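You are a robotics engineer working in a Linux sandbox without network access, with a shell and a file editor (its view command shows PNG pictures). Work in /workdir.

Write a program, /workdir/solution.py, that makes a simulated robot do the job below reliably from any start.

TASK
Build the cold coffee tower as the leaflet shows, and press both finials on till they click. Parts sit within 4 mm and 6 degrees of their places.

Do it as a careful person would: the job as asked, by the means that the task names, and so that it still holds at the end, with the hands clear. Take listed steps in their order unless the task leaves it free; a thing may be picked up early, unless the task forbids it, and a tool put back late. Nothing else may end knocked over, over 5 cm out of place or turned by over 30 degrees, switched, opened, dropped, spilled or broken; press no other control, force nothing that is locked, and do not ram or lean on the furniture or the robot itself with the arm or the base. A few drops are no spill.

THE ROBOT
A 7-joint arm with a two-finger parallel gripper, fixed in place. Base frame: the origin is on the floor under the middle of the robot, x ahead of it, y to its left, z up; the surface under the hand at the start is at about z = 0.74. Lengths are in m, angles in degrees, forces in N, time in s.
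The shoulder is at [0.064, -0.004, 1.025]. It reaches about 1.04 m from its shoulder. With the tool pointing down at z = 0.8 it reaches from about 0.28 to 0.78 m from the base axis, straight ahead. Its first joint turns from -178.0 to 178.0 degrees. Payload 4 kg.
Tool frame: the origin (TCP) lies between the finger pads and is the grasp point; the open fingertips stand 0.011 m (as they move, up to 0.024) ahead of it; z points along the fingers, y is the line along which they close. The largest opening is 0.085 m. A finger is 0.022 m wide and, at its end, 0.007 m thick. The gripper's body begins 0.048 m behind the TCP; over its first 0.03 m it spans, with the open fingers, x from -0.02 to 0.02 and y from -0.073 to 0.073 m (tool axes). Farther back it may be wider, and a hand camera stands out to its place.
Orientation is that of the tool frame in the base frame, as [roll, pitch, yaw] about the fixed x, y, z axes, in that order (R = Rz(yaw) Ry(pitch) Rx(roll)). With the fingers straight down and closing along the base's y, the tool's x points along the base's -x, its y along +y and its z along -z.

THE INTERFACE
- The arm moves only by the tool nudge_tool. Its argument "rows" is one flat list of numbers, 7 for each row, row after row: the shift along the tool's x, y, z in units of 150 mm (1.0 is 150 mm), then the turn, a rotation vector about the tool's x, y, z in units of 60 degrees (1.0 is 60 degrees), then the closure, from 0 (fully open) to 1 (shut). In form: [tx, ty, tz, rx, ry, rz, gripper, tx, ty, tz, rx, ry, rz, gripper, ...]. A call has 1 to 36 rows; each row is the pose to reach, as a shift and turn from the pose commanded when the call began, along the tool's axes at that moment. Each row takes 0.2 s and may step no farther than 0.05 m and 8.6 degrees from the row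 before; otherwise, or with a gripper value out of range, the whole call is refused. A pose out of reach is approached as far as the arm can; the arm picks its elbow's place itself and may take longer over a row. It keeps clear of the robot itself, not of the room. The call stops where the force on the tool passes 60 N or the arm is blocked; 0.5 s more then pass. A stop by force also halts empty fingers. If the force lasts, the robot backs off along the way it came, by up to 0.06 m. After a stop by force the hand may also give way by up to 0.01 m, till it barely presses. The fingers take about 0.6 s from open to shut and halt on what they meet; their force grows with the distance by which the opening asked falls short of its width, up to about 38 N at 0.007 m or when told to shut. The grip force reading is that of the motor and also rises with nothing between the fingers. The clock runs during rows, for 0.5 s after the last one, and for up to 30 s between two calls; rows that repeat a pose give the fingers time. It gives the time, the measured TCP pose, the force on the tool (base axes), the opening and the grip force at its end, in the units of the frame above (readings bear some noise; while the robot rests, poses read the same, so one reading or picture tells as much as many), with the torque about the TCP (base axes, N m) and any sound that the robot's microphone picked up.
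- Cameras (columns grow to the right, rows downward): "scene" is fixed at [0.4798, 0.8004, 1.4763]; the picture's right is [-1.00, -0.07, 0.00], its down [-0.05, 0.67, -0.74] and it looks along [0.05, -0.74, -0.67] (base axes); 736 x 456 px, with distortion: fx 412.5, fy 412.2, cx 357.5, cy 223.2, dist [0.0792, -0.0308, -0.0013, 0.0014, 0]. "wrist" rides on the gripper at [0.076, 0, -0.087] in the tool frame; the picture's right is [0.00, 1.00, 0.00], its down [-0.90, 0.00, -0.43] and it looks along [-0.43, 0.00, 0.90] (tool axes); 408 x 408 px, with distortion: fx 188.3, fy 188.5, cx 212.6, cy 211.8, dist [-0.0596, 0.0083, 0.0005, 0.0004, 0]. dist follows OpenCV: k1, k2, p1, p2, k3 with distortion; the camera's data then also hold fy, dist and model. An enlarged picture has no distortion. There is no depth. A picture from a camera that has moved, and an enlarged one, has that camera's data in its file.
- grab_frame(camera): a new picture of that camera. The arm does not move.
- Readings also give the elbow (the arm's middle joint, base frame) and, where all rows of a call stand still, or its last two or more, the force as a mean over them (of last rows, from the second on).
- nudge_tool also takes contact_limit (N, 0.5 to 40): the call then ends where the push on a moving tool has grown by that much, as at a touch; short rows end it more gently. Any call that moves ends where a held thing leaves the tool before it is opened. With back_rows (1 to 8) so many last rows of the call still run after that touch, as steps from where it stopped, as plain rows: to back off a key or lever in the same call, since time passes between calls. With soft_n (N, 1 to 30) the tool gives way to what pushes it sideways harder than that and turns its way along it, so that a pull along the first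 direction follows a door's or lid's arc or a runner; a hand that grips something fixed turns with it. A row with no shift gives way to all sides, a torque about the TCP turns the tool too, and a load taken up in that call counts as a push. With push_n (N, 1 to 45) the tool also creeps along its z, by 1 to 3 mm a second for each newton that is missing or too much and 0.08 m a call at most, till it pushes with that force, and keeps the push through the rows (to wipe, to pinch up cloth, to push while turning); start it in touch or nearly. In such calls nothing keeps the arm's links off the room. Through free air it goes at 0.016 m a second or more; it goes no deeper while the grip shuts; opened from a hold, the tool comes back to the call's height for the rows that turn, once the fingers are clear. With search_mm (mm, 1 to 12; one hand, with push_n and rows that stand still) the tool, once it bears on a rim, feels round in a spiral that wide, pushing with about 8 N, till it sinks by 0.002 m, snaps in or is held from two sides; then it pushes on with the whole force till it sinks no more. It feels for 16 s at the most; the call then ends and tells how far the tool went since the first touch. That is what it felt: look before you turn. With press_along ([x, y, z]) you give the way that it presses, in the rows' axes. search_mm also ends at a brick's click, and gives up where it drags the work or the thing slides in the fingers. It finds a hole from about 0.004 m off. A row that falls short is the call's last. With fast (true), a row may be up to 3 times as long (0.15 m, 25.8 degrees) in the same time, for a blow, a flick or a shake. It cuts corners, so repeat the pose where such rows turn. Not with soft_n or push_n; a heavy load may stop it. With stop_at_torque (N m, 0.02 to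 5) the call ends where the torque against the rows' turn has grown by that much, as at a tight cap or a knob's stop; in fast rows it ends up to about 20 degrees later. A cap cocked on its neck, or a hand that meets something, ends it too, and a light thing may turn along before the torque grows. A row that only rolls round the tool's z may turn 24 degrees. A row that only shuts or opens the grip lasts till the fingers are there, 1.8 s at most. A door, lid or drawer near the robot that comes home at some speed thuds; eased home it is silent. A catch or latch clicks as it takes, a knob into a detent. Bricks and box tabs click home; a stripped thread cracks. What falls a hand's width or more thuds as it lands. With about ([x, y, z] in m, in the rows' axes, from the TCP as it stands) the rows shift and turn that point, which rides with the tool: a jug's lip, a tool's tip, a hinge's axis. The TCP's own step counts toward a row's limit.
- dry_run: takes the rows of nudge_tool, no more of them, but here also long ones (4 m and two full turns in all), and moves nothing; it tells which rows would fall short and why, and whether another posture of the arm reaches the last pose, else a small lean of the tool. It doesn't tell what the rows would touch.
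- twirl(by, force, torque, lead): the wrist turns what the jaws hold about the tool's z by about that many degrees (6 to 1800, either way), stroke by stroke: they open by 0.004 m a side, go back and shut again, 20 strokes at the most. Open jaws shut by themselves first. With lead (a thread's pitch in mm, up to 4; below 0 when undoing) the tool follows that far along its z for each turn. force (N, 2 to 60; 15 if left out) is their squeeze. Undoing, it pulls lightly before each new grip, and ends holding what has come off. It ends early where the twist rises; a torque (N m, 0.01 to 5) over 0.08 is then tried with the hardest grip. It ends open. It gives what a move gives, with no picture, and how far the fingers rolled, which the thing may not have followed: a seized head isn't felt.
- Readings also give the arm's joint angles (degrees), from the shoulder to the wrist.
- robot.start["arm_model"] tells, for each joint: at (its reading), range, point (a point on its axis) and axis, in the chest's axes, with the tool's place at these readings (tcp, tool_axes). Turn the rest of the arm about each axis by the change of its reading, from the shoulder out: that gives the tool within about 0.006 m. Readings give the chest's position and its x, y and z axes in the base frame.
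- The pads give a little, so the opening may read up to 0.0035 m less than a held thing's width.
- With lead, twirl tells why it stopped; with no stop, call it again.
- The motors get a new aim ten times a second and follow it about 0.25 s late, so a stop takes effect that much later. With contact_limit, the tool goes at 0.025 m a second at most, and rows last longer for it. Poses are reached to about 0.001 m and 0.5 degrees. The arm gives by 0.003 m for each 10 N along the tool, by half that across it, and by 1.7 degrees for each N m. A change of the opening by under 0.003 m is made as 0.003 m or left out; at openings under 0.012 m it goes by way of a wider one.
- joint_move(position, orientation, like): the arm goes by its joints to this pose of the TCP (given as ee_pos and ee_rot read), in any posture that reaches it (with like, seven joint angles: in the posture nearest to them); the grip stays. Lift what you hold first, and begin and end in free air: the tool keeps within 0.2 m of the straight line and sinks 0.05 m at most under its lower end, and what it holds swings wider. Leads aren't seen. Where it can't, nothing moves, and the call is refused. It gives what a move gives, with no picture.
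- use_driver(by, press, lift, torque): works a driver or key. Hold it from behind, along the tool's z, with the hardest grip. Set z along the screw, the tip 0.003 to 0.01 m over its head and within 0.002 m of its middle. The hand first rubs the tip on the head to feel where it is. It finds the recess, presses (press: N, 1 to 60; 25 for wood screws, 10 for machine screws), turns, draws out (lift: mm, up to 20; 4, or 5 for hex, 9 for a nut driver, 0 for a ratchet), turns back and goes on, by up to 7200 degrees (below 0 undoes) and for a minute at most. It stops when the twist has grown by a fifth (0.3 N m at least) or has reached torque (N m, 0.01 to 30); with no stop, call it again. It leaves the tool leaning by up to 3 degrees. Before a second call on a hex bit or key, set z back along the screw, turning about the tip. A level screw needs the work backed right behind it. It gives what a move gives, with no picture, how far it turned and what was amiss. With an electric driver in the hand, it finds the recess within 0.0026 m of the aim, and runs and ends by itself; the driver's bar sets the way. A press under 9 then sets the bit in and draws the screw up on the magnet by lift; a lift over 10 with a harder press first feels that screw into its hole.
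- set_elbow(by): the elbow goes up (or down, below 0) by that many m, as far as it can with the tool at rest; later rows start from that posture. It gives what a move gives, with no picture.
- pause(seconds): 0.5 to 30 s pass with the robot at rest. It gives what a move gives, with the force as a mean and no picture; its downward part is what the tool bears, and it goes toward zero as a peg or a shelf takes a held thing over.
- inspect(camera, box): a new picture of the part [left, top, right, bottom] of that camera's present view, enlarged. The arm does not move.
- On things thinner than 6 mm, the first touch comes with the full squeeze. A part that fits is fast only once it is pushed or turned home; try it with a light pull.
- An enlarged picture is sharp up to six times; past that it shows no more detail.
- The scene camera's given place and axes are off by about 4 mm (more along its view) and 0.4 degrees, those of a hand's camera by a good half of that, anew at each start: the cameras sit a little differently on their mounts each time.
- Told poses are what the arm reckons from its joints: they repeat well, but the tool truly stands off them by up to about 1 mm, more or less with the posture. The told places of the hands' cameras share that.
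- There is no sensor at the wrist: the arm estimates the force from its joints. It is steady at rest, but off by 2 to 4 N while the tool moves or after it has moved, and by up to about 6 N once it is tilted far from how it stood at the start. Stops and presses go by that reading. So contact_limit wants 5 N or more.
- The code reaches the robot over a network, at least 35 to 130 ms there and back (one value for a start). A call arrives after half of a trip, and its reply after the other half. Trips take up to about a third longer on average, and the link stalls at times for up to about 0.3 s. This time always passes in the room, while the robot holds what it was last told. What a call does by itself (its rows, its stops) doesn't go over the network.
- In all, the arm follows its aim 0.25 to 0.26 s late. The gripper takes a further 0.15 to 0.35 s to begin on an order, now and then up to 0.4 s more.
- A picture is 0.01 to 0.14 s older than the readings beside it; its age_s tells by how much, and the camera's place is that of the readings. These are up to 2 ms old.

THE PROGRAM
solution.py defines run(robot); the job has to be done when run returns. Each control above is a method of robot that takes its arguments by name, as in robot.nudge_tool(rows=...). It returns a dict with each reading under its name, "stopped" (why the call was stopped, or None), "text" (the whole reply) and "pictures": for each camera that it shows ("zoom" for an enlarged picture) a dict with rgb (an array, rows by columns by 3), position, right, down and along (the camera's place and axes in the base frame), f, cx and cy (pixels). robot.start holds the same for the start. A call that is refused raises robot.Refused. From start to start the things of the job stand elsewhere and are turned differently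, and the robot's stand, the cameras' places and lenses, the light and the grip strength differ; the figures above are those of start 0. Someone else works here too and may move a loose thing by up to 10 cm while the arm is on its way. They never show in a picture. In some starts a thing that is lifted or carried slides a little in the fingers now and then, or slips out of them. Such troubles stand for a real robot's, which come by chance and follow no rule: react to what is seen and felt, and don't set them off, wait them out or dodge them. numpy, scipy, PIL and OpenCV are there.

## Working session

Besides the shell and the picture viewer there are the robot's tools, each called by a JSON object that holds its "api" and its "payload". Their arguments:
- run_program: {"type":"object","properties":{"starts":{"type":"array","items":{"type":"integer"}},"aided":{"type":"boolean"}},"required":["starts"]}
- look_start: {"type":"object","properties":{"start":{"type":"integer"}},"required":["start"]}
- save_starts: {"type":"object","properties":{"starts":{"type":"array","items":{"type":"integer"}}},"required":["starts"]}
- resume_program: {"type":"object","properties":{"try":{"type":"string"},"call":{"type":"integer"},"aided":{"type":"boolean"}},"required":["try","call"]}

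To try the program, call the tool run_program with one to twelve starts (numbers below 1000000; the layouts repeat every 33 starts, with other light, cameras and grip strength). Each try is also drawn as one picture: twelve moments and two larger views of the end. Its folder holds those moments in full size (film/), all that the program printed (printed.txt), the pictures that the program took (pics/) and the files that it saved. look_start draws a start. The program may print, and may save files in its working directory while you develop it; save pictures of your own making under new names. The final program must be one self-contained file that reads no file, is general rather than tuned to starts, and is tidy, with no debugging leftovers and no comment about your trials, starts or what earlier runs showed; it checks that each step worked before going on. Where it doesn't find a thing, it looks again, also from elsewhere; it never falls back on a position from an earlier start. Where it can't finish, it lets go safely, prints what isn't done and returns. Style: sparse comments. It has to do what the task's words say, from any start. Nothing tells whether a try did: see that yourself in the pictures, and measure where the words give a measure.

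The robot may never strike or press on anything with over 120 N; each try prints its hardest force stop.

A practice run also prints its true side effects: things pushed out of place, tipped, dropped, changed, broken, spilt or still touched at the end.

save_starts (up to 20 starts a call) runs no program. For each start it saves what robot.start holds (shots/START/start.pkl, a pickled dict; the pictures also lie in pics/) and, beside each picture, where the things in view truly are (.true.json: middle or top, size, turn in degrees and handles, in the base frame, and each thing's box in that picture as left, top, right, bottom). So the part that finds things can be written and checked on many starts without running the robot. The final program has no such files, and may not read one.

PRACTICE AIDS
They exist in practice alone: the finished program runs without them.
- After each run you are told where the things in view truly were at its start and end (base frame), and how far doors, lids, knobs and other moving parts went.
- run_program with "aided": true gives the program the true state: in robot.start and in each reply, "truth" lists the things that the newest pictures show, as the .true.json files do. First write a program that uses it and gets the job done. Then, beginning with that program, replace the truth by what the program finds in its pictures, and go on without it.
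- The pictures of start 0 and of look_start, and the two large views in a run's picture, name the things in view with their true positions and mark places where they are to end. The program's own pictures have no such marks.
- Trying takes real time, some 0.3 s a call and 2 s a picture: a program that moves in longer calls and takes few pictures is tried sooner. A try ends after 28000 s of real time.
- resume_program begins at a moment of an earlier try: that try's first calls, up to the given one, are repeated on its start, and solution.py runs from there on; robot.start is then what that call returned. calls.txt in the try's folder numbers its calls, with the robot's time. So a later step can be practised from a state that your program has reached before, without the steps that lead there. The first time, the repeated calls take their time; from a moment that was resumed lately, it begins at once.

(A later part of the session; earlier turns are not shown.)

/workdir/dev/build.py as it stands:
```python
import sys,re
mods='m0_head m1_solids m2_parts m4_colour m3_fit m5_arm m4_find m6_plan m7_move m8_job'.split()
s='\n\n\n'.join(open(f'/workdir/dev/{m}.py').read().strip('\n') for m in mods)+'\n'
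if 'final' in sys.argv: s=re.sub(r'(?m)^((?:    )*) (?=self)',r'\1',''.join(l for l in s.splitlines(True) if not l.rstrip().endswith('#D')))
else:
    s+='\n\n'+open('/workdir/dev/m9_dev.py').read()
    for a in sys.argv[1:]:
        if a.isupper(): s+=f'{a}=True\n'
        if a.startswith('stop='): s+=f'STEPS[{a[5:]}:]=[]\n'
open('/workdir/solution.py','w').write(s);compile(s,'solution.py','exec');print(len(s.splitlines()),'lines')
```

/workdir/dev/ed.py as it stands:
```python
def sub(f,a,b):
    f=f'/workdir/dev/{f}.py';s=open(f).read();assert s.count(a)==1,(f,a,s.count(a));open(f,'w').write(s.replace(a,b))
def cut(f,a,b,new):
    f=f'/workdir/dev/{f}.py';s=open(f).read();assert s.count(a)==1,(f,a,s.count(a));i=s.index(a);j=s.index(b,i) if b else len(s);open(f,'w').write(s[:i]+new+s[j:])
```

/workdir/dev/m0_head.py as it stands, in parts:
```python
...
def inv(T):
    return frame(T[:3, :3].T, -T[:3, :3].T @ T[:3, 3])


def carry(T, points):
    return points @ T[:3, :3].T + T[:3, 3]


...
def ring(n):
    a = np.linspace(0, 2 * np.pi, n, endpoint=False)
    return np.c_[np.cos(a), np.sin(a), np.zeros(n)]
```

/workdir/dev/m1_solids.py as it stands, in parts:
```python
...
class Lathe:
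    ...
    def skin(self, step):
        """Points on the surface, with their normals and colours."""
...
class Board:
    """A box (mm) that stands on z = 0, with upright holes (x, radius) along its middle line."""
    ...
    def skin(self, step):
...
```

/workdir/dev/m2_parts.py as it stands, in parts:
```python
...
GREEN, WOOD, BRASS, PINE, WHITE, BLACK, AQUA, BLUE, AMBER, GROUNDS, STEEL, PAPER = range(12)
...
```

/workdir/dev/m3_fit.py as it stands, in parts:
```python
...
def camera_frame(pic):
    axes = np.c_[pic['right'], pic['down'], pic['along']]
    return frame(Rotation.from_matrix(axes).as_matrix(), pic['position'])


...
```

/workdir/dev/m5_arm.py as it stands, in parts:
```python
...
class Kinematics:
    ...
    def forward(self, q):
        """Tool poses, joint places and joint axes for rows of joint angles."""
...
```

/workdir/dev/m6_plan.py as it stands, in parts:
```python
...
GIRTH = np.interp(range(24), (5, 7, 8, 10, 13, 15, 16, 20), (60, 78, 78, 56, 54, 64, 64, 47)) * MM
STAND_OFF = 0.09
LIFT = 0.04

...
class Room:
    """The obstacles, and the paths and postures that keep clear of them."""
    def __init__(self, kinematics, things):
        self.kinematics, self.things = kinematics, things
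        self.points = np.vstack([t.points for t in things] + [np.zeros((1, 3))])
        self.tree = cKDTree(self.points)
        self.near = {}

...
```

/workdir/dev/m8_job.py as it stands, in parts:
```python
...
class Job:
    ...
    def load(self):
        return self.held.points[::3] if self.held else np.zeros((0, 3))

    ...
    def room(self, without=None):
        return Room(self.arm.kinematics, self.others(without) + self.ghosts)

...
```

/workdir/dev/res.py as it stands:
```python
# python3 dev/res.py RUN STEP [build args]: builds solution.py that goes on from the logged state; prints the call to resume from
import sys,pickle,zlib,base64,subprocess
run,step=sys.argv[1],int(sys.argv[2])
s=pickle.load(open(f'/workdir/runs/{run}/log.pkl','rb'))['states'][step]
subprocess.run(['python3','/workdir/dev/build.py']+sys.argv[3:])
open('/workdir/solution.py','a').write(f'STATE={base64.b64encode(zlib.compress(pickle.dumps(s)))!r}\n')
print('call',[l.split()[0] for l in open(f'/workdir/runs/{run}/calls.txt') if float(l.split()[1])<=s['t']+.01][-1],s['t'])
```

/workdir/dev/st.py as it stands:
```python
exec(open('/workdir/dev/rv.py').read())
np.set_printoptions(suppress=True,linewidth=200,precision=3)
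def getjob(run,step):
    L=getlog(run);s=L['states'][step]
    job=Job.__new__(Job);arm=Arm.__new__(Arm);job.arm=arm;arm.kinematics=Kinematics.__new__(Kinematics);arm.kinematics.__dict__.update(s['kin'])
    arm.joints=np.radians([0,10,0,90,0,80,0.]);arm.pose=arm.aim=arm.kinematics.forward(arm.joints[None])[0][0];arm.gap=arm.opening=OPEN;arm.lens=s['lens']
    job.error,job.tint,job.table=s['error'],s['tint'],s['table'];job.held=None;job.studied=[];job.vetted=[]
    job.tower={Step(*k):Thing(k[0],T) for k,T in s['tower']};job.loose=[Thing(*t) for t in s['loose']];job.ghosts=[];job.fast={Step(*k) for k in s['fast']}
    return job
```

View /workdir/runs/019_start49/film.png

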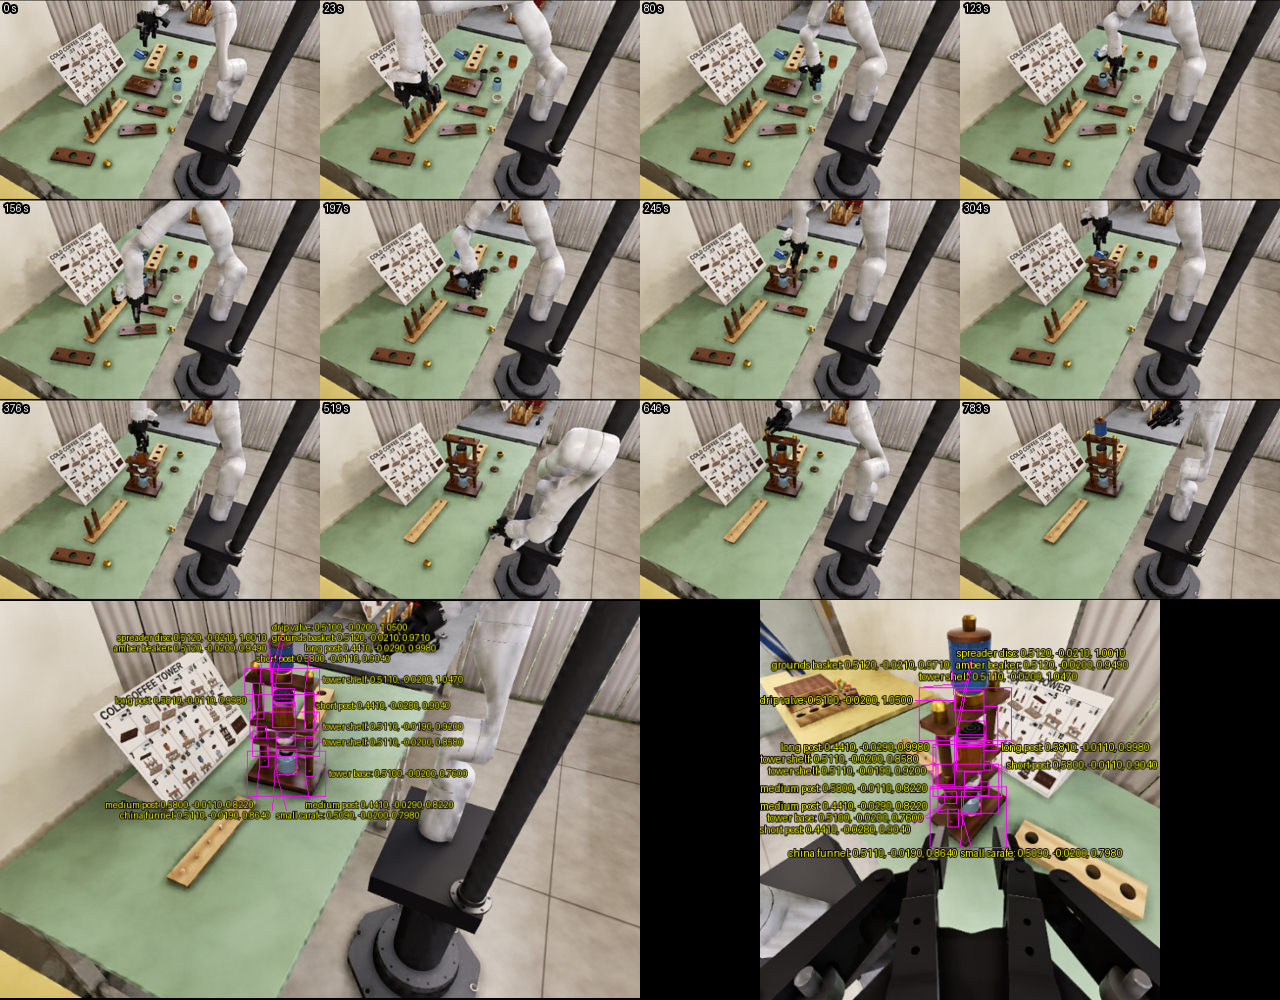

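```bash
cd /workdir; cat runs/01[689]_*/calls_log.txt | grep " call " | sed 's/.*q \[ *//' | awk '{print $2}' | sort -n | head -3; python3 dev/res.py 018_start46 18; grep -n " 61[56]\.[0-9] s" runs/018_start46/calls.txt
```

```text
-45.
-28.
-24.
2022 lines
call 349 615.5
349:349 615.5 s nudge_tool
350:350 615.6 s inspect
```

```bash
cd /workdir; for f in runs/01[689]_*/calls_log.txt; do grep " call " $f | sed 's/.*q \[ *//' | awk -v f=$f '$2+0<-12{print f,$0}'; done | cut -c6-120 | head -30; python3 - <<'E'
from PIL import Image
ims=[Image.open(f'/workdir/shots/{n}/pics/000_scene.png').convert('RGB').resize((368,228)) for n in range(0,24,2)]
o=Image.new('RGB',(368*4,228*3))
for i,m in enumerate(ims): o.paste(m,(i%4*368,i//4*228))
o.save('/workdir/pics/a.png')
E
```

```text
016_start15/calls_log.txt -8. -14. -10. 93. 5. 97. -32.] [ 0.285 -0.01 1.182]
016_start15/calls_log.txt 16. -28. -16. 107. 24. 82. 18.] [0.29 0.016 1.199]
016_start17/calls_log.txt 58. -15. 20. 120. 50. 52. -73.] [0.45 0.063 1.126]
016_start17/calls_log.txt 57. -17. 15. 119. 48. 57. -72.] [0.43 0.067 1.145]
016_start17/calls_log.txt 5. -17. -32. 93. 19. 90. 52.] [0.306 0.097 1.221]
016_start8/calls_log.txt -15. -16. 41. 113. -36. 84. -13.] [ 0.314 -0.082 1.158]
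016_start8/calls_log.txt -17. -17. 41. 115. -37. 82. -17.] [ 0.316 -0.089 1.161]
016_start9/calls_log.txt 7. -14. -1. 94. 7. 83. 38.] [0.362 0.008 1.195]
016_start9/calls_log.txt -17. -15. 12. 101. -17. 84. -26.] [ 0.331 -0.055 1.168]
016_start9/calls_log.txt -24. -16. 16. 103. -24. 83. -45.] [ 0.334 -0.077 1.176]
016_start9/calls_log.txt 11. -21. -19. 99. 24. 82. 18.] [0.336 0.034 1.223]
016_start9/calls_log.txt 1. -19. -2. 126. -0. 64. -4.] [0.27 0.015 1.023]
016_start9/calls_log.txt 30. -20. -18. 103. 29. 87. 1.] [0.302 0.069 1.2 ]
018_start36/calls_log.txt -11. -24. -1. 99. 2. 74. -121.] [ 0.346 -0.057 1.222]
018_start44/calls_log.txt -86. -18. -0. 133. -49. 78. -132.] [ 0.301 -0.112 1.084]
018_start44/calls_log.txt -29. -15. 7. 118. -36. 42. 56.] [ 0.441 -0.129 1.146]
018_start46/calls_log.txt 8. -16. -3. 99. 29. 62. -44.] [ 0.443 -0.057 1.247]
018_start46/calls_log.txt 6. -15. -5. 121. 38. 43. -60.] [ 0.444 -0.057 1.126]
018_start46/calls_log.txt 7. -19. -7. 121. 38. 47. -61.] [ 0.424 -0.047 1.144]
018_start46/calls_log.txt 9. -20. -6. 110. 33. 56. -53.] [ 0.423 -0.047 1.205]
018_start49/calls_log.txt 125. -45. 79. 91. 44. 97. 136.] [ 0.46 -0.013 1.062]
```

View /workdir/pics/a.png

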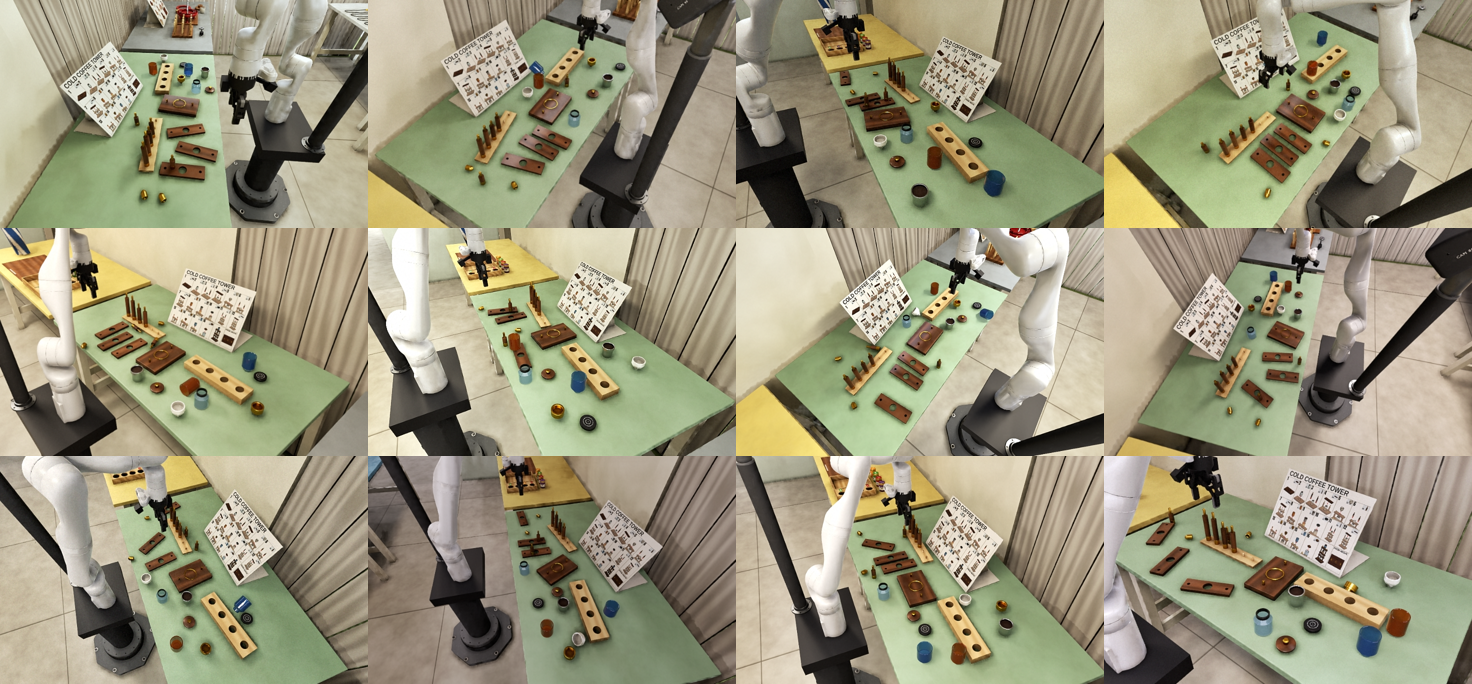

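```bash
cd /workdir; export OMP_NUM_THREADS=1; grep -h -B3 POSTURE runs/018_*/calls_log.txt | grep -E "POSTURE" | cut -c1-140; grep -n -B5 -A1 "125. -45" runs/018_start49/calls_log.txt | cut -c1-170; cat > /tmp/p.py <<'E'
exec(open('/workdir/dev/st.py').read())
ims=[]
for n in range(0,24,2):
    s=pickle.load(open(f'shots/{n}/start.pkl','rb'));p=s['pictures']['scene'];im=np.ascontiguousarray(p['rgb'][...,::-1])
    T=camera_frame(p);K=np.array([[p['f'],0,p['cx']],[0,p.get('fy',p['f']),p['cy']],[0,0,1]])
    for xy,c in (((-0.09,0.17),(0,0,255)),((-0.09,-0.17),(0,255,255)),((-0.15,0),(255,0,255))):
        P=carry(inv(T),np.array([[*xy,z] for z in np.arange(.7,1.5,.05)]));P=P[np.abs(P[:,0]/P[:,2])<1]
        if len(P):
          for u in cv2.projectPoints(P,np.zeros(3),np.zeros(3),K,np.array(p['dist'],float))[0][:,0]: cv2.circle(im,tuple(int(v) for v in u),4,c,-1)
    ims.append(cv2.resize(im,(368,228),interpolation=cv2.INTER_AREA));print(n,np.round(s['arm_model']['point'][0],3),s['chest position'],np.round(p['position'],2))
cv2.imwrite('pics/a.png',np.vstack([np.hstack(ims[i:i+4]) for i in(0,4,8)]))
E
python3 /tmp/p.py
```

```text
11 POSTURE [ -1. -0. -0. 106. -9. 71. 72.] [ 10. -0. 11. 107. -9. 71. 73.]
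14 POSTURE [-34. 1. -0. 105. -9. 72. 78.] [ -7. 0. 27. 106. -10. 72. 78.]
526 POSTURE [ -36. -1. -1. 66. -17. 84. -152.] [ -28. -1. 7. 66. -17. 84. -152.]
19 POSTURE [ -1. -0. -0. 106. -9. 71. 72.] [-20. 0. -20. 106. -8. 71. 72.]
627 POSTURE [-18. 1. 0. 87. 24. 91. -88.] [ -8. 1. 11. 87. 24. 91. -88.]
19 POSTURE [ -1. -0. -0. 106. -9. 71. 72.] [-18. 0. -18. 106. -9. 71. 72.]
705 POSTURE [-65. -1. -1. 83. -30. 99. -27.] [-54. -1. 10. 83. -30. 99. -28.]
20 POSTURE [ -1. -0. -0. 106. -9. 71. 72.] [-20. 0. -19. 106. -9. 71. 72.]
728 POSTURE [-92. 1. -1. 103. -39. 105. 11.] [-63. 0. 29. 104. -39. 105. 11.]
11 POSTURE [ -1. -0. -0. 106. -9. 71. 72.] [ 6. -1. 7. 107. -9. 71. 72.]
14 POSTURE [-34. 1. -0. 105. -9. 72. 78.] [-11. 0. 23. 106. -9. 72. 78.]
205 POSTURE [ -89. -3. -2. 137. -54. 67. -116.] [ -76. -3. 10. 137. -53. 66. -117.]
13 POSTURE [ -1. -0. -0. 106. -9. 71. 72.] [-20. 0. -20. 106. -8. 71. 72.]
712 POSTURE [-13. 0. -1. 82. -21. 76. -73.] [ -6. 0. 6. 81. -21. 77. -72.]
11 POSTURE [ -1. -0. -0. 106. -9. 71. 72.] [ 11. -1. 11. 107. -9. 71. 72.]
14 POSTURE [-34. 1. -0. 105. -9. 72. 78.] [ -7. 0. 28. 106. -9. 72. 78.]
724 POSTURE [ 24. -1. 1. 78. 24. 92. 114.] [ 10. 0. -14. 78. 24. 92. 115.]
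19 POSTURE [ -1. -0. -0. 106. -9. 71. 72.] [-18. 0. -18. 106. -9. 71. 72.]
494 POSTURE [ 59. 2. -1. 111. 3. 58. -16.] [ 48. 2. -12. 111. 3. 58. -16.]
11 POSTURE [ -1. -0. -0. 106. -9. 71. 72.] [ 11. -1. 12. 107. -9. 71. 72.]
14 POSTURE [-34. 1. -0. 105. -9. 72. 78.] [ -6. 0. 28. 106. -10. 72. 78.]
295 POSTURE [-12. 2. -0. 116. 0. 63. -2.] [ -6. 2. 6. 116. -0. 62. -1.]
18 POSTURE [ -1. -0. -0. 106. -9. 71. 72.] [-18. 0. -18. 106. -9. 71. 72.]
19 POSTURE [ -1. -0. -0. 106. -9. 71. 72.] [-20. 0. -20. 106. -9. 71. 72.]
10 POSTURE [ -1. -0. -0. 106. -9. 71. 72.] [ 6. -0. 7. 107. -9. 71. 72.]
13 POSTURE [-34. 1. -0. 105. -9. 72. 78.] [-11. 0. 24. 106. -9. 72. 78.]
408 POSTURE [ 9. 2. -2. 86. 26. 68. -50.] [ 2. 3. -9. 85. 27. 69. -51.]
1:1  call 1 rows err (-0.1 0.0 0.0 0.0 0.0 0.0) F [ 0. -0.2 -0.1] gap 0.0851 q [125. -45. 79. 91. 44. 97. 136.] [ 0.46 -0.013 1.062]
2-6  call 0 rows err (-0.1 0.5 -0.3 0.1 -0.1 -0.2) F [ 0.4 -0.2 -1. ] gap 0.0851 q [ 32. -5. 41. 74. 19. 91. 103.] [ 0.409 -0.164 1.27 ]
0 [ 0.06   0.    -0.128] [0.0001, 0.0, 1.0248] [0.48 0.8  1.48]
2 [ 0.06   0.    -0.128] [0.0001, -0.0001, 1.0247] [-0.07  0.84  1.83]
4 [ 0.06   0.    -0.128] [-0.0, -0.0001, 1.0248] [ 0.24 -0.97  1.43]
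6 [ 0.06   0.    -0.128] [0.0001, -0.0001, 1.0248] [0.13 0.47 1.65]
8 [ 0.06   0.    -0.128] [-0.0, 0.0002, 1.0248] [-0.17 -0.85  1.63]
10 [ 0.06   0.    -0.128] [0.0001, -0.0001, 1.0246] [ 0.2  -0.75  1.44]
12 [ 0.06   0.    -0.128] [0.0001, 0.0002, 1.0247] [0.21 0.49 1.67]
14 [ 0.06   0.    -0.128] [-0.0002, 0.0001, 1.0249] [0.24 0.61 1.73]
16 [ 0.06   0.    -0.128] [-0.0001, 0.0001, 1.0247] [ 0.25 -0.54  1.72]
18 [ 0.06   0.    -0.128] [0.0001, 0.0001, 1.0248] [ 0.36 -0.79  1.6 ]
20 [ 0.06   0.    -0.128] [-0.0002, 0.0, 1.0247] [ 0.08 -0.85  1.8 ]
22 [ 0.06   0.    -0.128] [-0.0001, -0.0, 1.0248] [-0.11 -0.66  1.45]
```

View /workdir/pics/a.png

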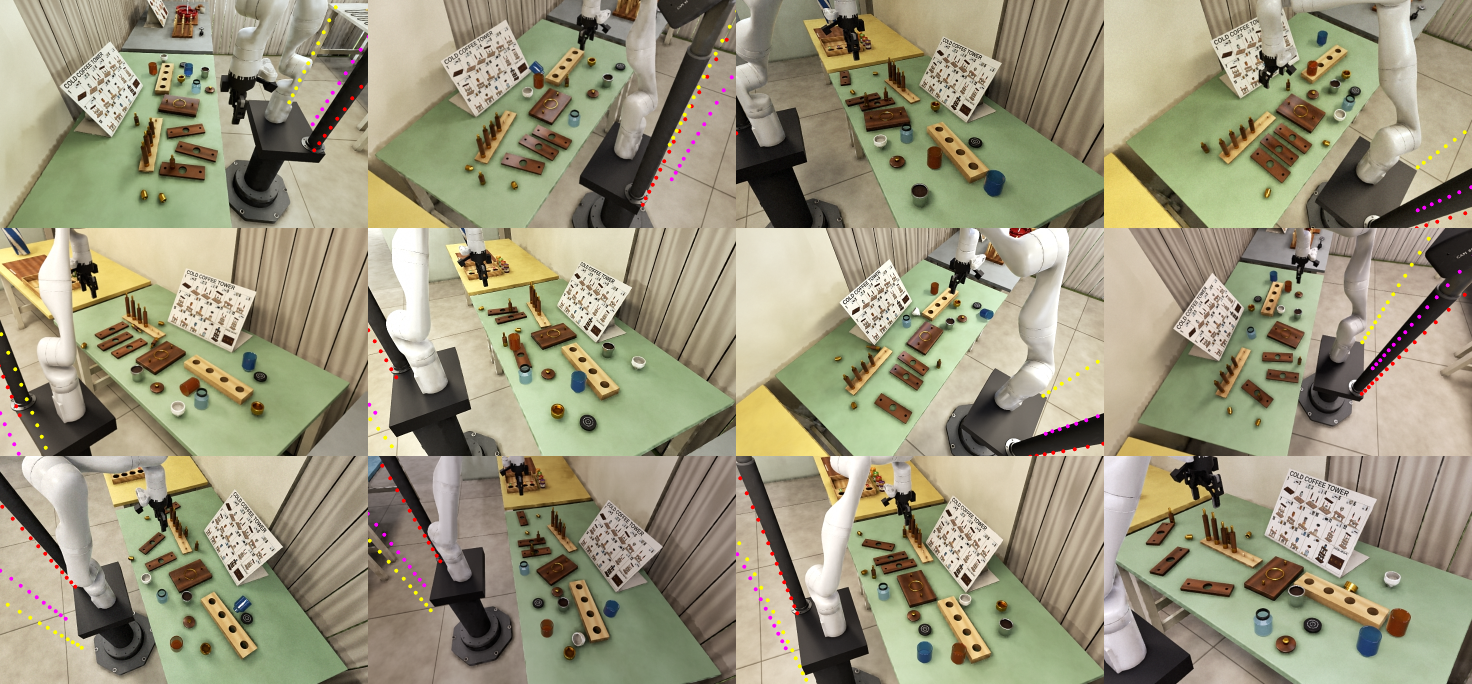

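```bash
cd /workdir; export OMP_NUM_THREADS=1; cat > /tmp/p.py <<'E'
exec(open('/workdir/dev/st.py').read())
ims=[]
for n in (2,14,8,18):
    s=pickle.load(open(f'shots/{n}/start.pkl','rb'));p=s['pictures']['scene'];im=np.ascontiguousarray(p['rgb'][...,::-1])
    im=cv2.convertScaleAbs(im,alpha=1.6,beta=20)
    T=camera_frame(p);K=np.array([[p['f'],0,p['cx']],[0,p.get('fy',p['f']),p['cy']],[0,0,1]])
    for z in np.arange(.75,1.7,.1):
        P=carry(inv(T),ring(16)*.025+[-0.07,0.15,z]);P=P[(np.abs(P[:,0]/P[:,2])<1.1)&(P[:,2]>.05)&(np.abs(P[:,1]/P[:,2])<.8)]
        if len(P):
          U=cv2.projectPoints(P,np.zeros(3),np.zeros(3),K,np.array(p['dist'],float))[0][:,0]
          for u in U: cv2.circle(im,tuple(int(v) for v in u),1,(0,0,255),-1)
          cv2.putText(im,f'{z:.2f}',(int(U[:,0].min())-40,int(U[0,1])),0,.45,(0,255,255),1)
    ims.append(im)
cv2.imwrite('pics/a.png',np.vstack([np.hstack(ims[i:i+2]) for i in(0,2)]))
E
python3 /tmp/p.py
```

```text
(no output)
```

View /workdir/pics/a.png

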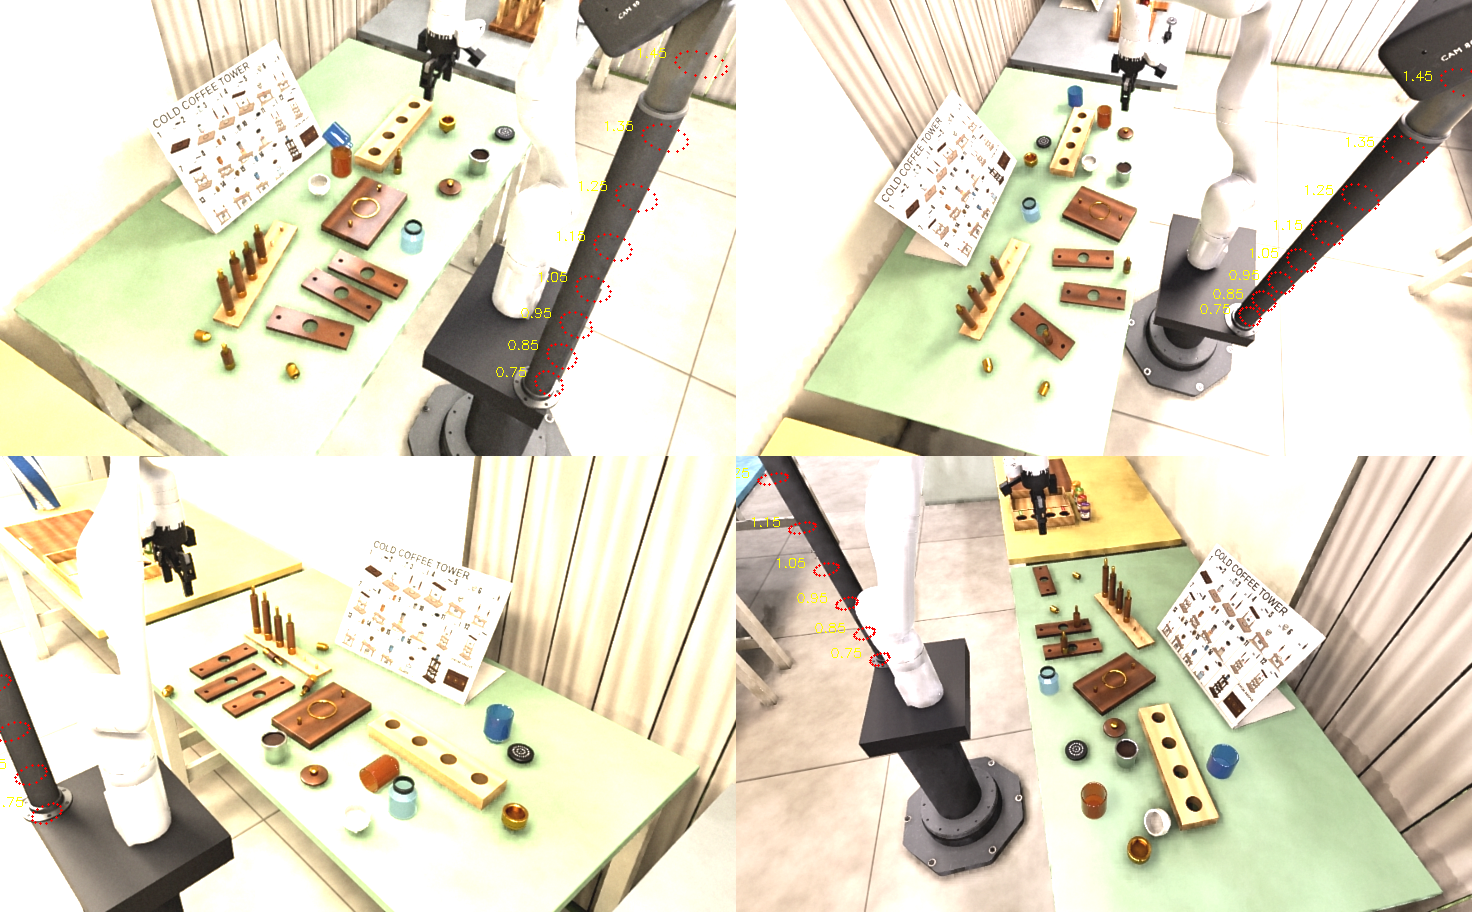

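```bash
cd /workdir; export OMP_NUM_THREADS=1; cat > /tmp/e5.py <<'E'
from ed import *
sub('m6_plan',"STAND_OFF = 0.09\n","""# The camera mast on the robot's stand, and its head.
MAST = np.vstack([ring(12) * 0.035 + [-0.065, 0.155, z] for z in np.arange(0.75, 1.5, 0.02)]
                 + [Board((150, 130, 100), BLACK, at=(-40, 155, 1500)).skin(0.02)[0]])
STAND_OFF = 0.09
""")
sub('m6_plan',"[t.points for t in things] + [np.zeros((1, 3))])","[t.points for t in things] + [MAST])")
E
cd dev; PYTHONPATH=. python3 /tmp/e5.py; cd ..; cat > /tmp/p.py <<'E'
exec(open('/workdir/dev/st.py').read())
import re
job=getjob('018_start49',16);K=job.arm.kinematics;room=Room(K,[])
def clear(q):
    T,pl,_=K.forward(np.radians(q));s=np.linspace(0,1,8)[:,None,None]
    links=[(pl[:,1],pl[:,3]),(pl[:,3],pl[:,5]),(pl[:,5],T[:,:3,3]-.2*T[:,:3,2])]
    sp=np.vstack([a+s*(b-a) for a,b in links]);return (room.tree.query(sp)[0]-GIRTH[:,None]).min(0)
print(clear(np.array([[101,52,15,138,80,33,-10.]])))
R=[]
for f in sorted(glob.glob('runs/01[689]_*/calls_log.txt')):
    Q=np.array([m.split() for m in re.findall(r' call .* q \[(.*?)\]',open(f).read())],float);c=clear(Q)
    R+=[(c[i],f[5:16],Q[i]) for i in np.argsort(c)[:2]]
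for r in sorted(R,key=lambda r:r[0])[:14]: print(r)
E
python3 /tmp/p.py; grep -h " take \| put " runs/018_start46/log.txt | tail -14 | cut -c1-120; grep -h -B3 refused runs/018_start{40,51}/calls_log.txt | cut -c1-160
```

```text
[0.006]
(np.float64(-0.0089790130508672), '018_start49', array([104.,  36.,   0., 128.,  40.,  54.,  16.]))
(np.float64(-0.0089790130508672), '018_start49', array([104.,  36.,   0., 128.,  40.,  54.,  16.]))
(np.float64(-0.008948843483270352), '018_start38', array([-60., -12.,  -7., 102.,  -2.,  90.,  17.]))
(np.float64(-0.0006055721295820937), '018_start44', array([-29., -15.,   7., 118., -36.,  42.,  56.]))
(np.float64(0.00012357987066151377), '018_start44', array([ -86.,  -18.,   -0.,  133.,  -49.,   78., -132.]))
(np.float64(0.002685770949319738), '016_start9/', array([-24., -16.,  16., 103., -24.,  83., -45.]))
(np.float64(0.0034331692343130688), '018_start47', array([-40., -11.,   2., 110.,   0.,  81., -26.]))
(np.float64(0.0034552101540090696), '018_start38', array([-104.,  -11.,   -2.,  114.,  -44.,   98., -130.]))
(np.float64(0.004433649829787389), '016_start17', array([  5., -17., -32.,  93.,  19.,  90.,  52.]))
(np.float64(0.005586848862719526), '018_start36', array([ -37.,  -11.,    4.,  106.,  -24.,   57., -135.]))
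(np.float64(0.00758880983074775), '016_start17', array([-74.,  -5., -39., 104., -38.,  79.,  92.]))
(np.float64(0.014223107219729622), '016_start8/', array([-17., -17.,  41., 115., -37.,  82., -17.]))
(np.float64(0.017972739002014862), '016_start9/', array([-17., -15.,  12., 101., -17.,  84., -26.]))
(np.float64(0.018467708896224677), '018_start36', array([ -35.,   -6.,    2.,  111.,  -26.,   46., -133.]))
567  put c1.1 q [ 50. 38. 3. 95. 59. 100. 41.]
579  take valve c1.7 lean -0 [ 0. 0. 55.] q [-52. 41. -0. 99. 0. 40. -13.]
606  put c0.4 q [ -2. 16. -0. 80. 0. 83. -56.]
622  take flask c2.4 lean 45 [-2. 6. 85.] q [-81. 60. -10. 86. -54. 50. -69.]
659  take flask c1.2 lean 12 [ 1. 1. 66.] q [ -85. 66. -6. 74. -47. 74. -123.]
701  take flask c1.2 lean 12 [ 1. 1. 71.] q [ -94. 67. -6. 70. -47. 76. -126.]
745  take flask c1.2 lean 12 [ 2. 1. 71.] q [ -96. 64. -7. 78. -51. 70. -123.]
791  take flask c1.2 lean 12 [ 2. 0. 66.] q [ -97. 60. -9. 89. -57. 59. -121.]
834  take flask c1.2 lean -12 [ 2. 1. 66.] q [-97. 69. -7. 65. -50. 72. 47.]
874  take flask c1.2 lean -12 [ 2. 0. 66.] q [-95. 65. -7. 76. -49. 71. 56.]
911  take flask c1.1 lean -12 [ 2. 1. 66.] q [-96. 63. -8. 82. -53. 65. 57.]
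943  take flask c1.1 lean -12 [ 2. 0. 66.] q [-95. 64. -7. 79. -51. 68. 56.]
978  take flask c1.1 lean -12 [ 2. 1. 66.] q [-97. 61. -9. 89. -57. 60. 60.]
1015  take flask c1.1 lean -12 [ 2. 0. 66.] q [-97. 68. -7. 68. -51. 69. 48.]
337  call 1 rows err (-0.4 -0.3 -0.2 -0.3 -0.1 -0.3) F [-1.3 2. -1.6] gap 0.0216 q [ 26. 54. 4. 77. 4. 60. -148.] [0.55 0.188 0.768]
337  gap 0.0216 (-0.4 -0.3 -0.2 -0.3 -0.1 -0.3)
338  call 6 rows err (-0.6 0.6 -0.1 0.1 -0.0 0.3) F [ 0.2 1.5 -2.3] gap 0.0216 q [ 26. 50. 3. 76. 5. 64. -149.] [0.55 0.188 0.808]
338 TROUBLE a move was refused: it found no way there; nothing moved
--
516  call 1 rows err (0.5 0.0 0.3 0.1 0.1 0.2) F [-3.2 0. 2.1] gap 0.0218 q [63. 58. 4. 87. 41. 63. 38.] [0.448 0.3 0.766]
516  gap 0.0218 (0.5 0.0 0.3 0.1 0.1 0.2)
517  call 6 rows err (-0.1 0.6 -0.7 0.1 0.2 0.3) F [-2.6 0.2 0. ] gap 0.0218 q [63. 54. 4. 87. 40. 66. 41.] [0.448 0.301 0.807]
517 TROUBLE a move was refused: it found no way there; nothing moved
```

```bash
cd /workdir; export OMP_NUM_THREADS=1 OPENBLAS_NUM_THREADS=1; sed -i 's/ring(12) \* 0.035 + \[-0.065/ring(12) * 0.022 + [-0.065/; s/Board((150, 130, 100), BLACK, at=(-40, 155, 1500))/Board((130, 110, 100), BLACK, at=(-45, 155, 1510))/' dev/m6_plan.py; cat dev/all.sh; cat dev/t_job.py; python3 dev/res.py 018_start46 18; (bash dev/all.sh dev/t_job.py > /tmp/job_all.txt 2>&1 &)
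```

```text
export OMP_NUM_THREADS=1 OPENBLAS_NUM_THREADS=1; (python $1 $(seq 0 2 32) > /tmp/a.txt 2>&1 & python $1 $(seq 1 2 31) > /tmp/b.txt 2>&1; wait); sort -n /tmp/a.txt /tmp/b.txt | tr -d "'" | sed 's/missing \[\] //; s/bad \[\] //; s/odd \[\]//'
# offline: runs the job's planning with an ideal arm and no vision, from the surveyed layouts (or RUN:step)
exec(open('/workdir/dev/st.py').read())
class Fake(Arm):
    def __init__(s,K,q,lens): s.kinematics,s.joints,s.lens=K,q,lens;s.pose=s.aim=K.forward(q[None])[0][0];s.gap=s.opening=OPEN;s.stopped=None;s.clicked=False;s.force=0;s.t=0;s.worst=(1,);s.n=0
    def check(s,qs):
        c=s.job.room().arm_clearance(*s.kinematics.forward(qs)[1::-1]).min();s.worst=min(s.worst,(round(c,3),len(s.job.tower)))
    def send(s,poses,**o):
        qs=[]
        for P in poses: q,ok=s.kinematics.solve(P[None],s.joints);s.joints=q[0];qs.append(q[0])
        s.check(np.array(qs));s.pose=s.aim=poses[-1] if ok[0] else s.kinematics.forward(q)[0][0];s.t+=.2*len(poses)+.6
        s.gap=s.opening if s.opening else s.grabbed;s.clicked=True
    def call(s,c,goal,like,**o):
        q=np.radians(like);s.check(np.linspace(s.joints,q,20));s.t+=.7+np.degrees(abs(q-s.joints).max())/20;s.joints=q;s.pose=s.aim=goal;s.n+=1
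    class robot: joint_move=None
class J(Job):
    def look(s,box): return None
    def drop_absent(s,v): return False
    def relocate(s,part,*a): s.arm.grabbed=width_of(part.kind)
    def fit_grip(s,v): pass
    def fit_tower(s,*a): return 1
    def confirm(s,*a): return True
    def check_tower(s): pass
    def study(s,p): s.studied.append(p);s.view_anew(p.middle,.05,[])
    def search(s): s.loose+=s.ghosts;s.ghosts=[]
def log(*a,quiet=False):
    if a[0] in('TROUBLE',' moved early') or os.environ.get('V') and not quiet: out.append(' '.join(map(str,a)))
D.log=log;D.step=lambda *a:0
_pd=Job.put_down
def pd(s,g): out.append(f'down {s.held.kind}@{len(s.tower)}');_pd(s,g)
J.put_down=pd
if sys.argv[0].endswith('t_job.py'):
  for n in sys.argv[1:]:
    out=[];t0=time.time()
    if ':' in n: job=getjob(n.split(':')[0],int(n.split(':')[1]));job.arm=Fake(job.arm.kinematics,job.arm.joints,job.arm.lens)
    else:
        job=getjob('016_start6',1);st,lg=survey(int(n));job.arm=Fake(Kinematics(st),np.radians(lg[-1][2]['joint angles']),job.arm.lens)
        job.table=pickle.load(open(f'dev/found/table{n}.pkl','rb')) if os.path.exists(f'dev/found/table{n}.pkl') else job.table
        job.loose,job.tower=[],{};job.take_note([Thing(*f[:2]) for f in pickle.load(open(f'dev/found/found{n}.pkl','rb'))])
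    job.__class__=J;job.arm.job=job;job.tower_in_doubt=False
    so=sys.stdout;sys.stdout=open('/dev/null','w')
    try: job.build()
    except Stuck as e: out.append(f'STUCK {e}')
    sys.stdout=so
    print(n,f'cpu {time.time()-t0:.0f} sim {job.arm.t:.0f} jm {job.arm.n} arm',*job.arm.worst,'; '.join(dict.fromkeys(out)) if not os.environ.get('V') else '\n'.join(out),flush=True)
2025 lines
call 349 615.5
```

{"api": "resume_program", "payload": {"try": "018_start46", "call": 350, "aided": true}}

```text
start 46: the program ran to its end; ended at 703 s after 47 calls; force stops 0; side effects: none; picture: runs/020_start46/film.png
truly, at the start (base frame, m): tower base middle [0.49, -0.013, 0.76], turned -87.0 degrees; medium post middle [0.561, 0.322, 0.812], turned -91.0 degrees; medium post middle [0.559, 0.272, 0.812], turned -91.0 degrees; tower shelf middle [0.354, 0.147, 0.746], turned -6.0 degrees; short post middle [0.603, 0.122, 0.78], turned 110.0 degrees; short post middle [0.352, 0.314, 0.78], turned 57.0 degrees; tower shelf middle [0.355, 0.241, 0.746], turned -1.0 degrees; long post middle [0.563, 0.422, 0.824], turned -91.0 degrees; long post middle [0.562, 0.372, 0.824], turned -91.0 degrees; tower shelf middle [0.385, 0.456, 0.746], turned -105.0 degrees; small carafe middle [0.344, -0.089, 0.776], turned -10.0 degrees; china funnel middle [0.633, -0.389, 0.758], turned -75.0 degrees; amber beaker middle [0.621, -0.246, 0.778], turned 9.0 degrees; grounds basket middle [0.359, 0.03, 0.768], turned -120.0 degrees; spreader disc middle [0.479, -0.541, 0.748], turned 176.0 degrees; drip valve middle [0.354, -0.376, 0.764], turned -112.0 degrees
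truly, at the end (base frame, m): tower base middle [0.49, -0.013, 0.76], turned -87.0 degrees; medium post middle [0.487, 0.057, 0.822], turned -97.0 degrees; medium post middle [0.494, -0.083, 0.822], turned -160.0 degrees; tower shelf middle [0.491, -0.013, 1.047], turned -87.0 degrees; short post middle [0.494, -0.083, 0.904], turned 74.0 degrees; short post middle [0.488, 0.057, 0.904], turned -3.0 degrees; tower shelf middle [0.491, -0.014, 0.92], turned -88.0 degrees; long post middle [0.488, 0.057, 0.998], turned -163.0 degrees; long post middle [0.494, -0.083, 0.998], turned -141.0 degrees; tower shelf middle [0.491, -0.014, 0.858], turned -87.0 degrees; small carafe middle [0.489, -0.014, 0.798], turned 32.0 degrees; china funnel middle [0.491, -0.014, 0.864], turned 51.0 degrees; amber beaker middle [0.491, -0.014, 0.949], turned 4.0 degrees; grounds basket middle [0.491, -0.015, 0.971], turned -90.0 degrees; spreader disc middle [0.491, -0.016, 1.001], turned -141.0 degrees; drip valve middle [0.491, -0.014, 1.05], turned -105.0 degrees
```

```bash
cd /workdir; cut -c1-200 runs/020_start46/log.txt | grep -vE "presence|relocate|tower"; sleep 420; cat /tmp/a.txt /tmp/b.txt | cut -c1-200
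```

```text
616 STEP 18 flask real 742 cpu 1
616  seek ['flask'] [ 0.461 -0.469 0.77 ] 0.07725454951624611
622  found flask [ 0.461 -0.468 0.768] 90 0.23 3.76 0.23 15929
622  take flask c2.4 lean 45 [-2. 6. 85.] q [-81. 60. -10. 85. -54. 51. -69.]
643 REFUSED [-80. 55. -9. 86. -53. 53. -72.] [ 10. -7. 5. 82. 14. 62. -18.] [ 0.525 -0.022 1.305]
651  put c0.3 q [ 7. -13. -1. 116. 22. 36. -32.]
651  grip s0.32 best s0.32 (0, 0, 1) (-0.6 -0.2 0.3 -0.5 0.3 -0.5) v4
658  inserted [ 0.2 -0.1 -1.7] [ 0.2 5.1 -4.3] None
662 STEP 19 lid real 818 cpu 9
662  take lid c2.1 lean -0 [ 0. 0. 40.] q [-36. 39. -0. 106. 0. 34. -24.]
667 POSTURE [-38. -1. -0. 97. 0. 84. -22.] [-32. -1. 6. 98. 0. 84. -22.]
684  put c0.4 q [ -2. 17. 0. 63. -0. 100. 35.]
684  grip s0.29 best s0.29 (0, 0, 1) (-0.6 -0.0 1.0 0.0 -0.3 0.0) v8
690  inserted [ 0.3 -0. -1.6] [ 0. 0.2 -1.8] None
694 STEP 0 base real 874 cpu 12
703 END 20 2 real 891 cpu 16
0 cpu 48 sim 511 jm 42 arm 0.039 15 
2 cpu 41 sim 533 jm 43 arm 0.045 18 
4 cpu 34 sim 511 jm 42 arm 0.033 19 
6 cpu 47 sim 562 jm 47 arm 0.032 19 down finial@1;  moved early finial
8 cpu 36 sim 537 jm 48 arm 0.035 15 
10 cpu 30 sim 520 jm 42 arm 0.045 15 
12 cpu 36 sim 592 jm 49 arm 0.038 15 down short post@7
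14 cpu 28 sim 521 jm 41 arm 0.036 17 
16 cpu 38 sim 516 jm 42 arm 0.009 16 
18 cpu 34 sim 513 jm 42 arm 0.038 15 
20 cpu 41 sim 541 jm 42 arm 0.061 8 
22 cpu 33 sim 537 jm 42 arm 0.046 17 
24 cpu 29 sim 531 jm 41 arm 0.035 17 
26 cpu 30 sim 530 jm 41 arm 0.023 16 
28 cpu 35 sim 530 jm 45 arm 0.034 19 
30 cpu 32 sim 541 jm 44 arm 0.077 15 
32 cpu 34 sim 535 jm 42 arm 0.04 16 
1 cpu 67 sim 537 jm 47 arm 0.033 19 
3 cpu 39 sim 532 jm 41 arm 0.047 15 
5 cpu 32 sim 542 jm 43 arm 0.051 17 
7 cpu 28 sim 529 jm 44 arm 0.049 14 
9 cpu 32 sim 545 jm 42 arm 0.039 14 
11 cpu 40 sim 519 jm 41 arm 0.057 15 
13 cpu 33 sim 536 jm 43 arm 0.037 19 
15 cpu 80 sim 525 jm 45 arm 0.041 8 
17 cpu 26 sim 529 jm 41 arm 0.036 18 
19 cpu 37 sim 531 jm 44 arm 0.175 4 
21 cpu 40 sim 537 jm 42 arm 0.043 17 
23 cpu 33 sim 507 jm 42 arm 0.054 19 
25 cpu 29 sim 521 jm 43 arm 0.052 8 
27 cpu 37 sim 571 jm 45 arm 0.037 19 down beaker@9
29 cpu 40 sim 518 jm 42 arm 0.03 16 
31 cpu 42 sim 524 jm 43 arm 0.061 14 
```

```bash
cd /workdir; python3 dev/build.py
```

```text
2025 lines
```

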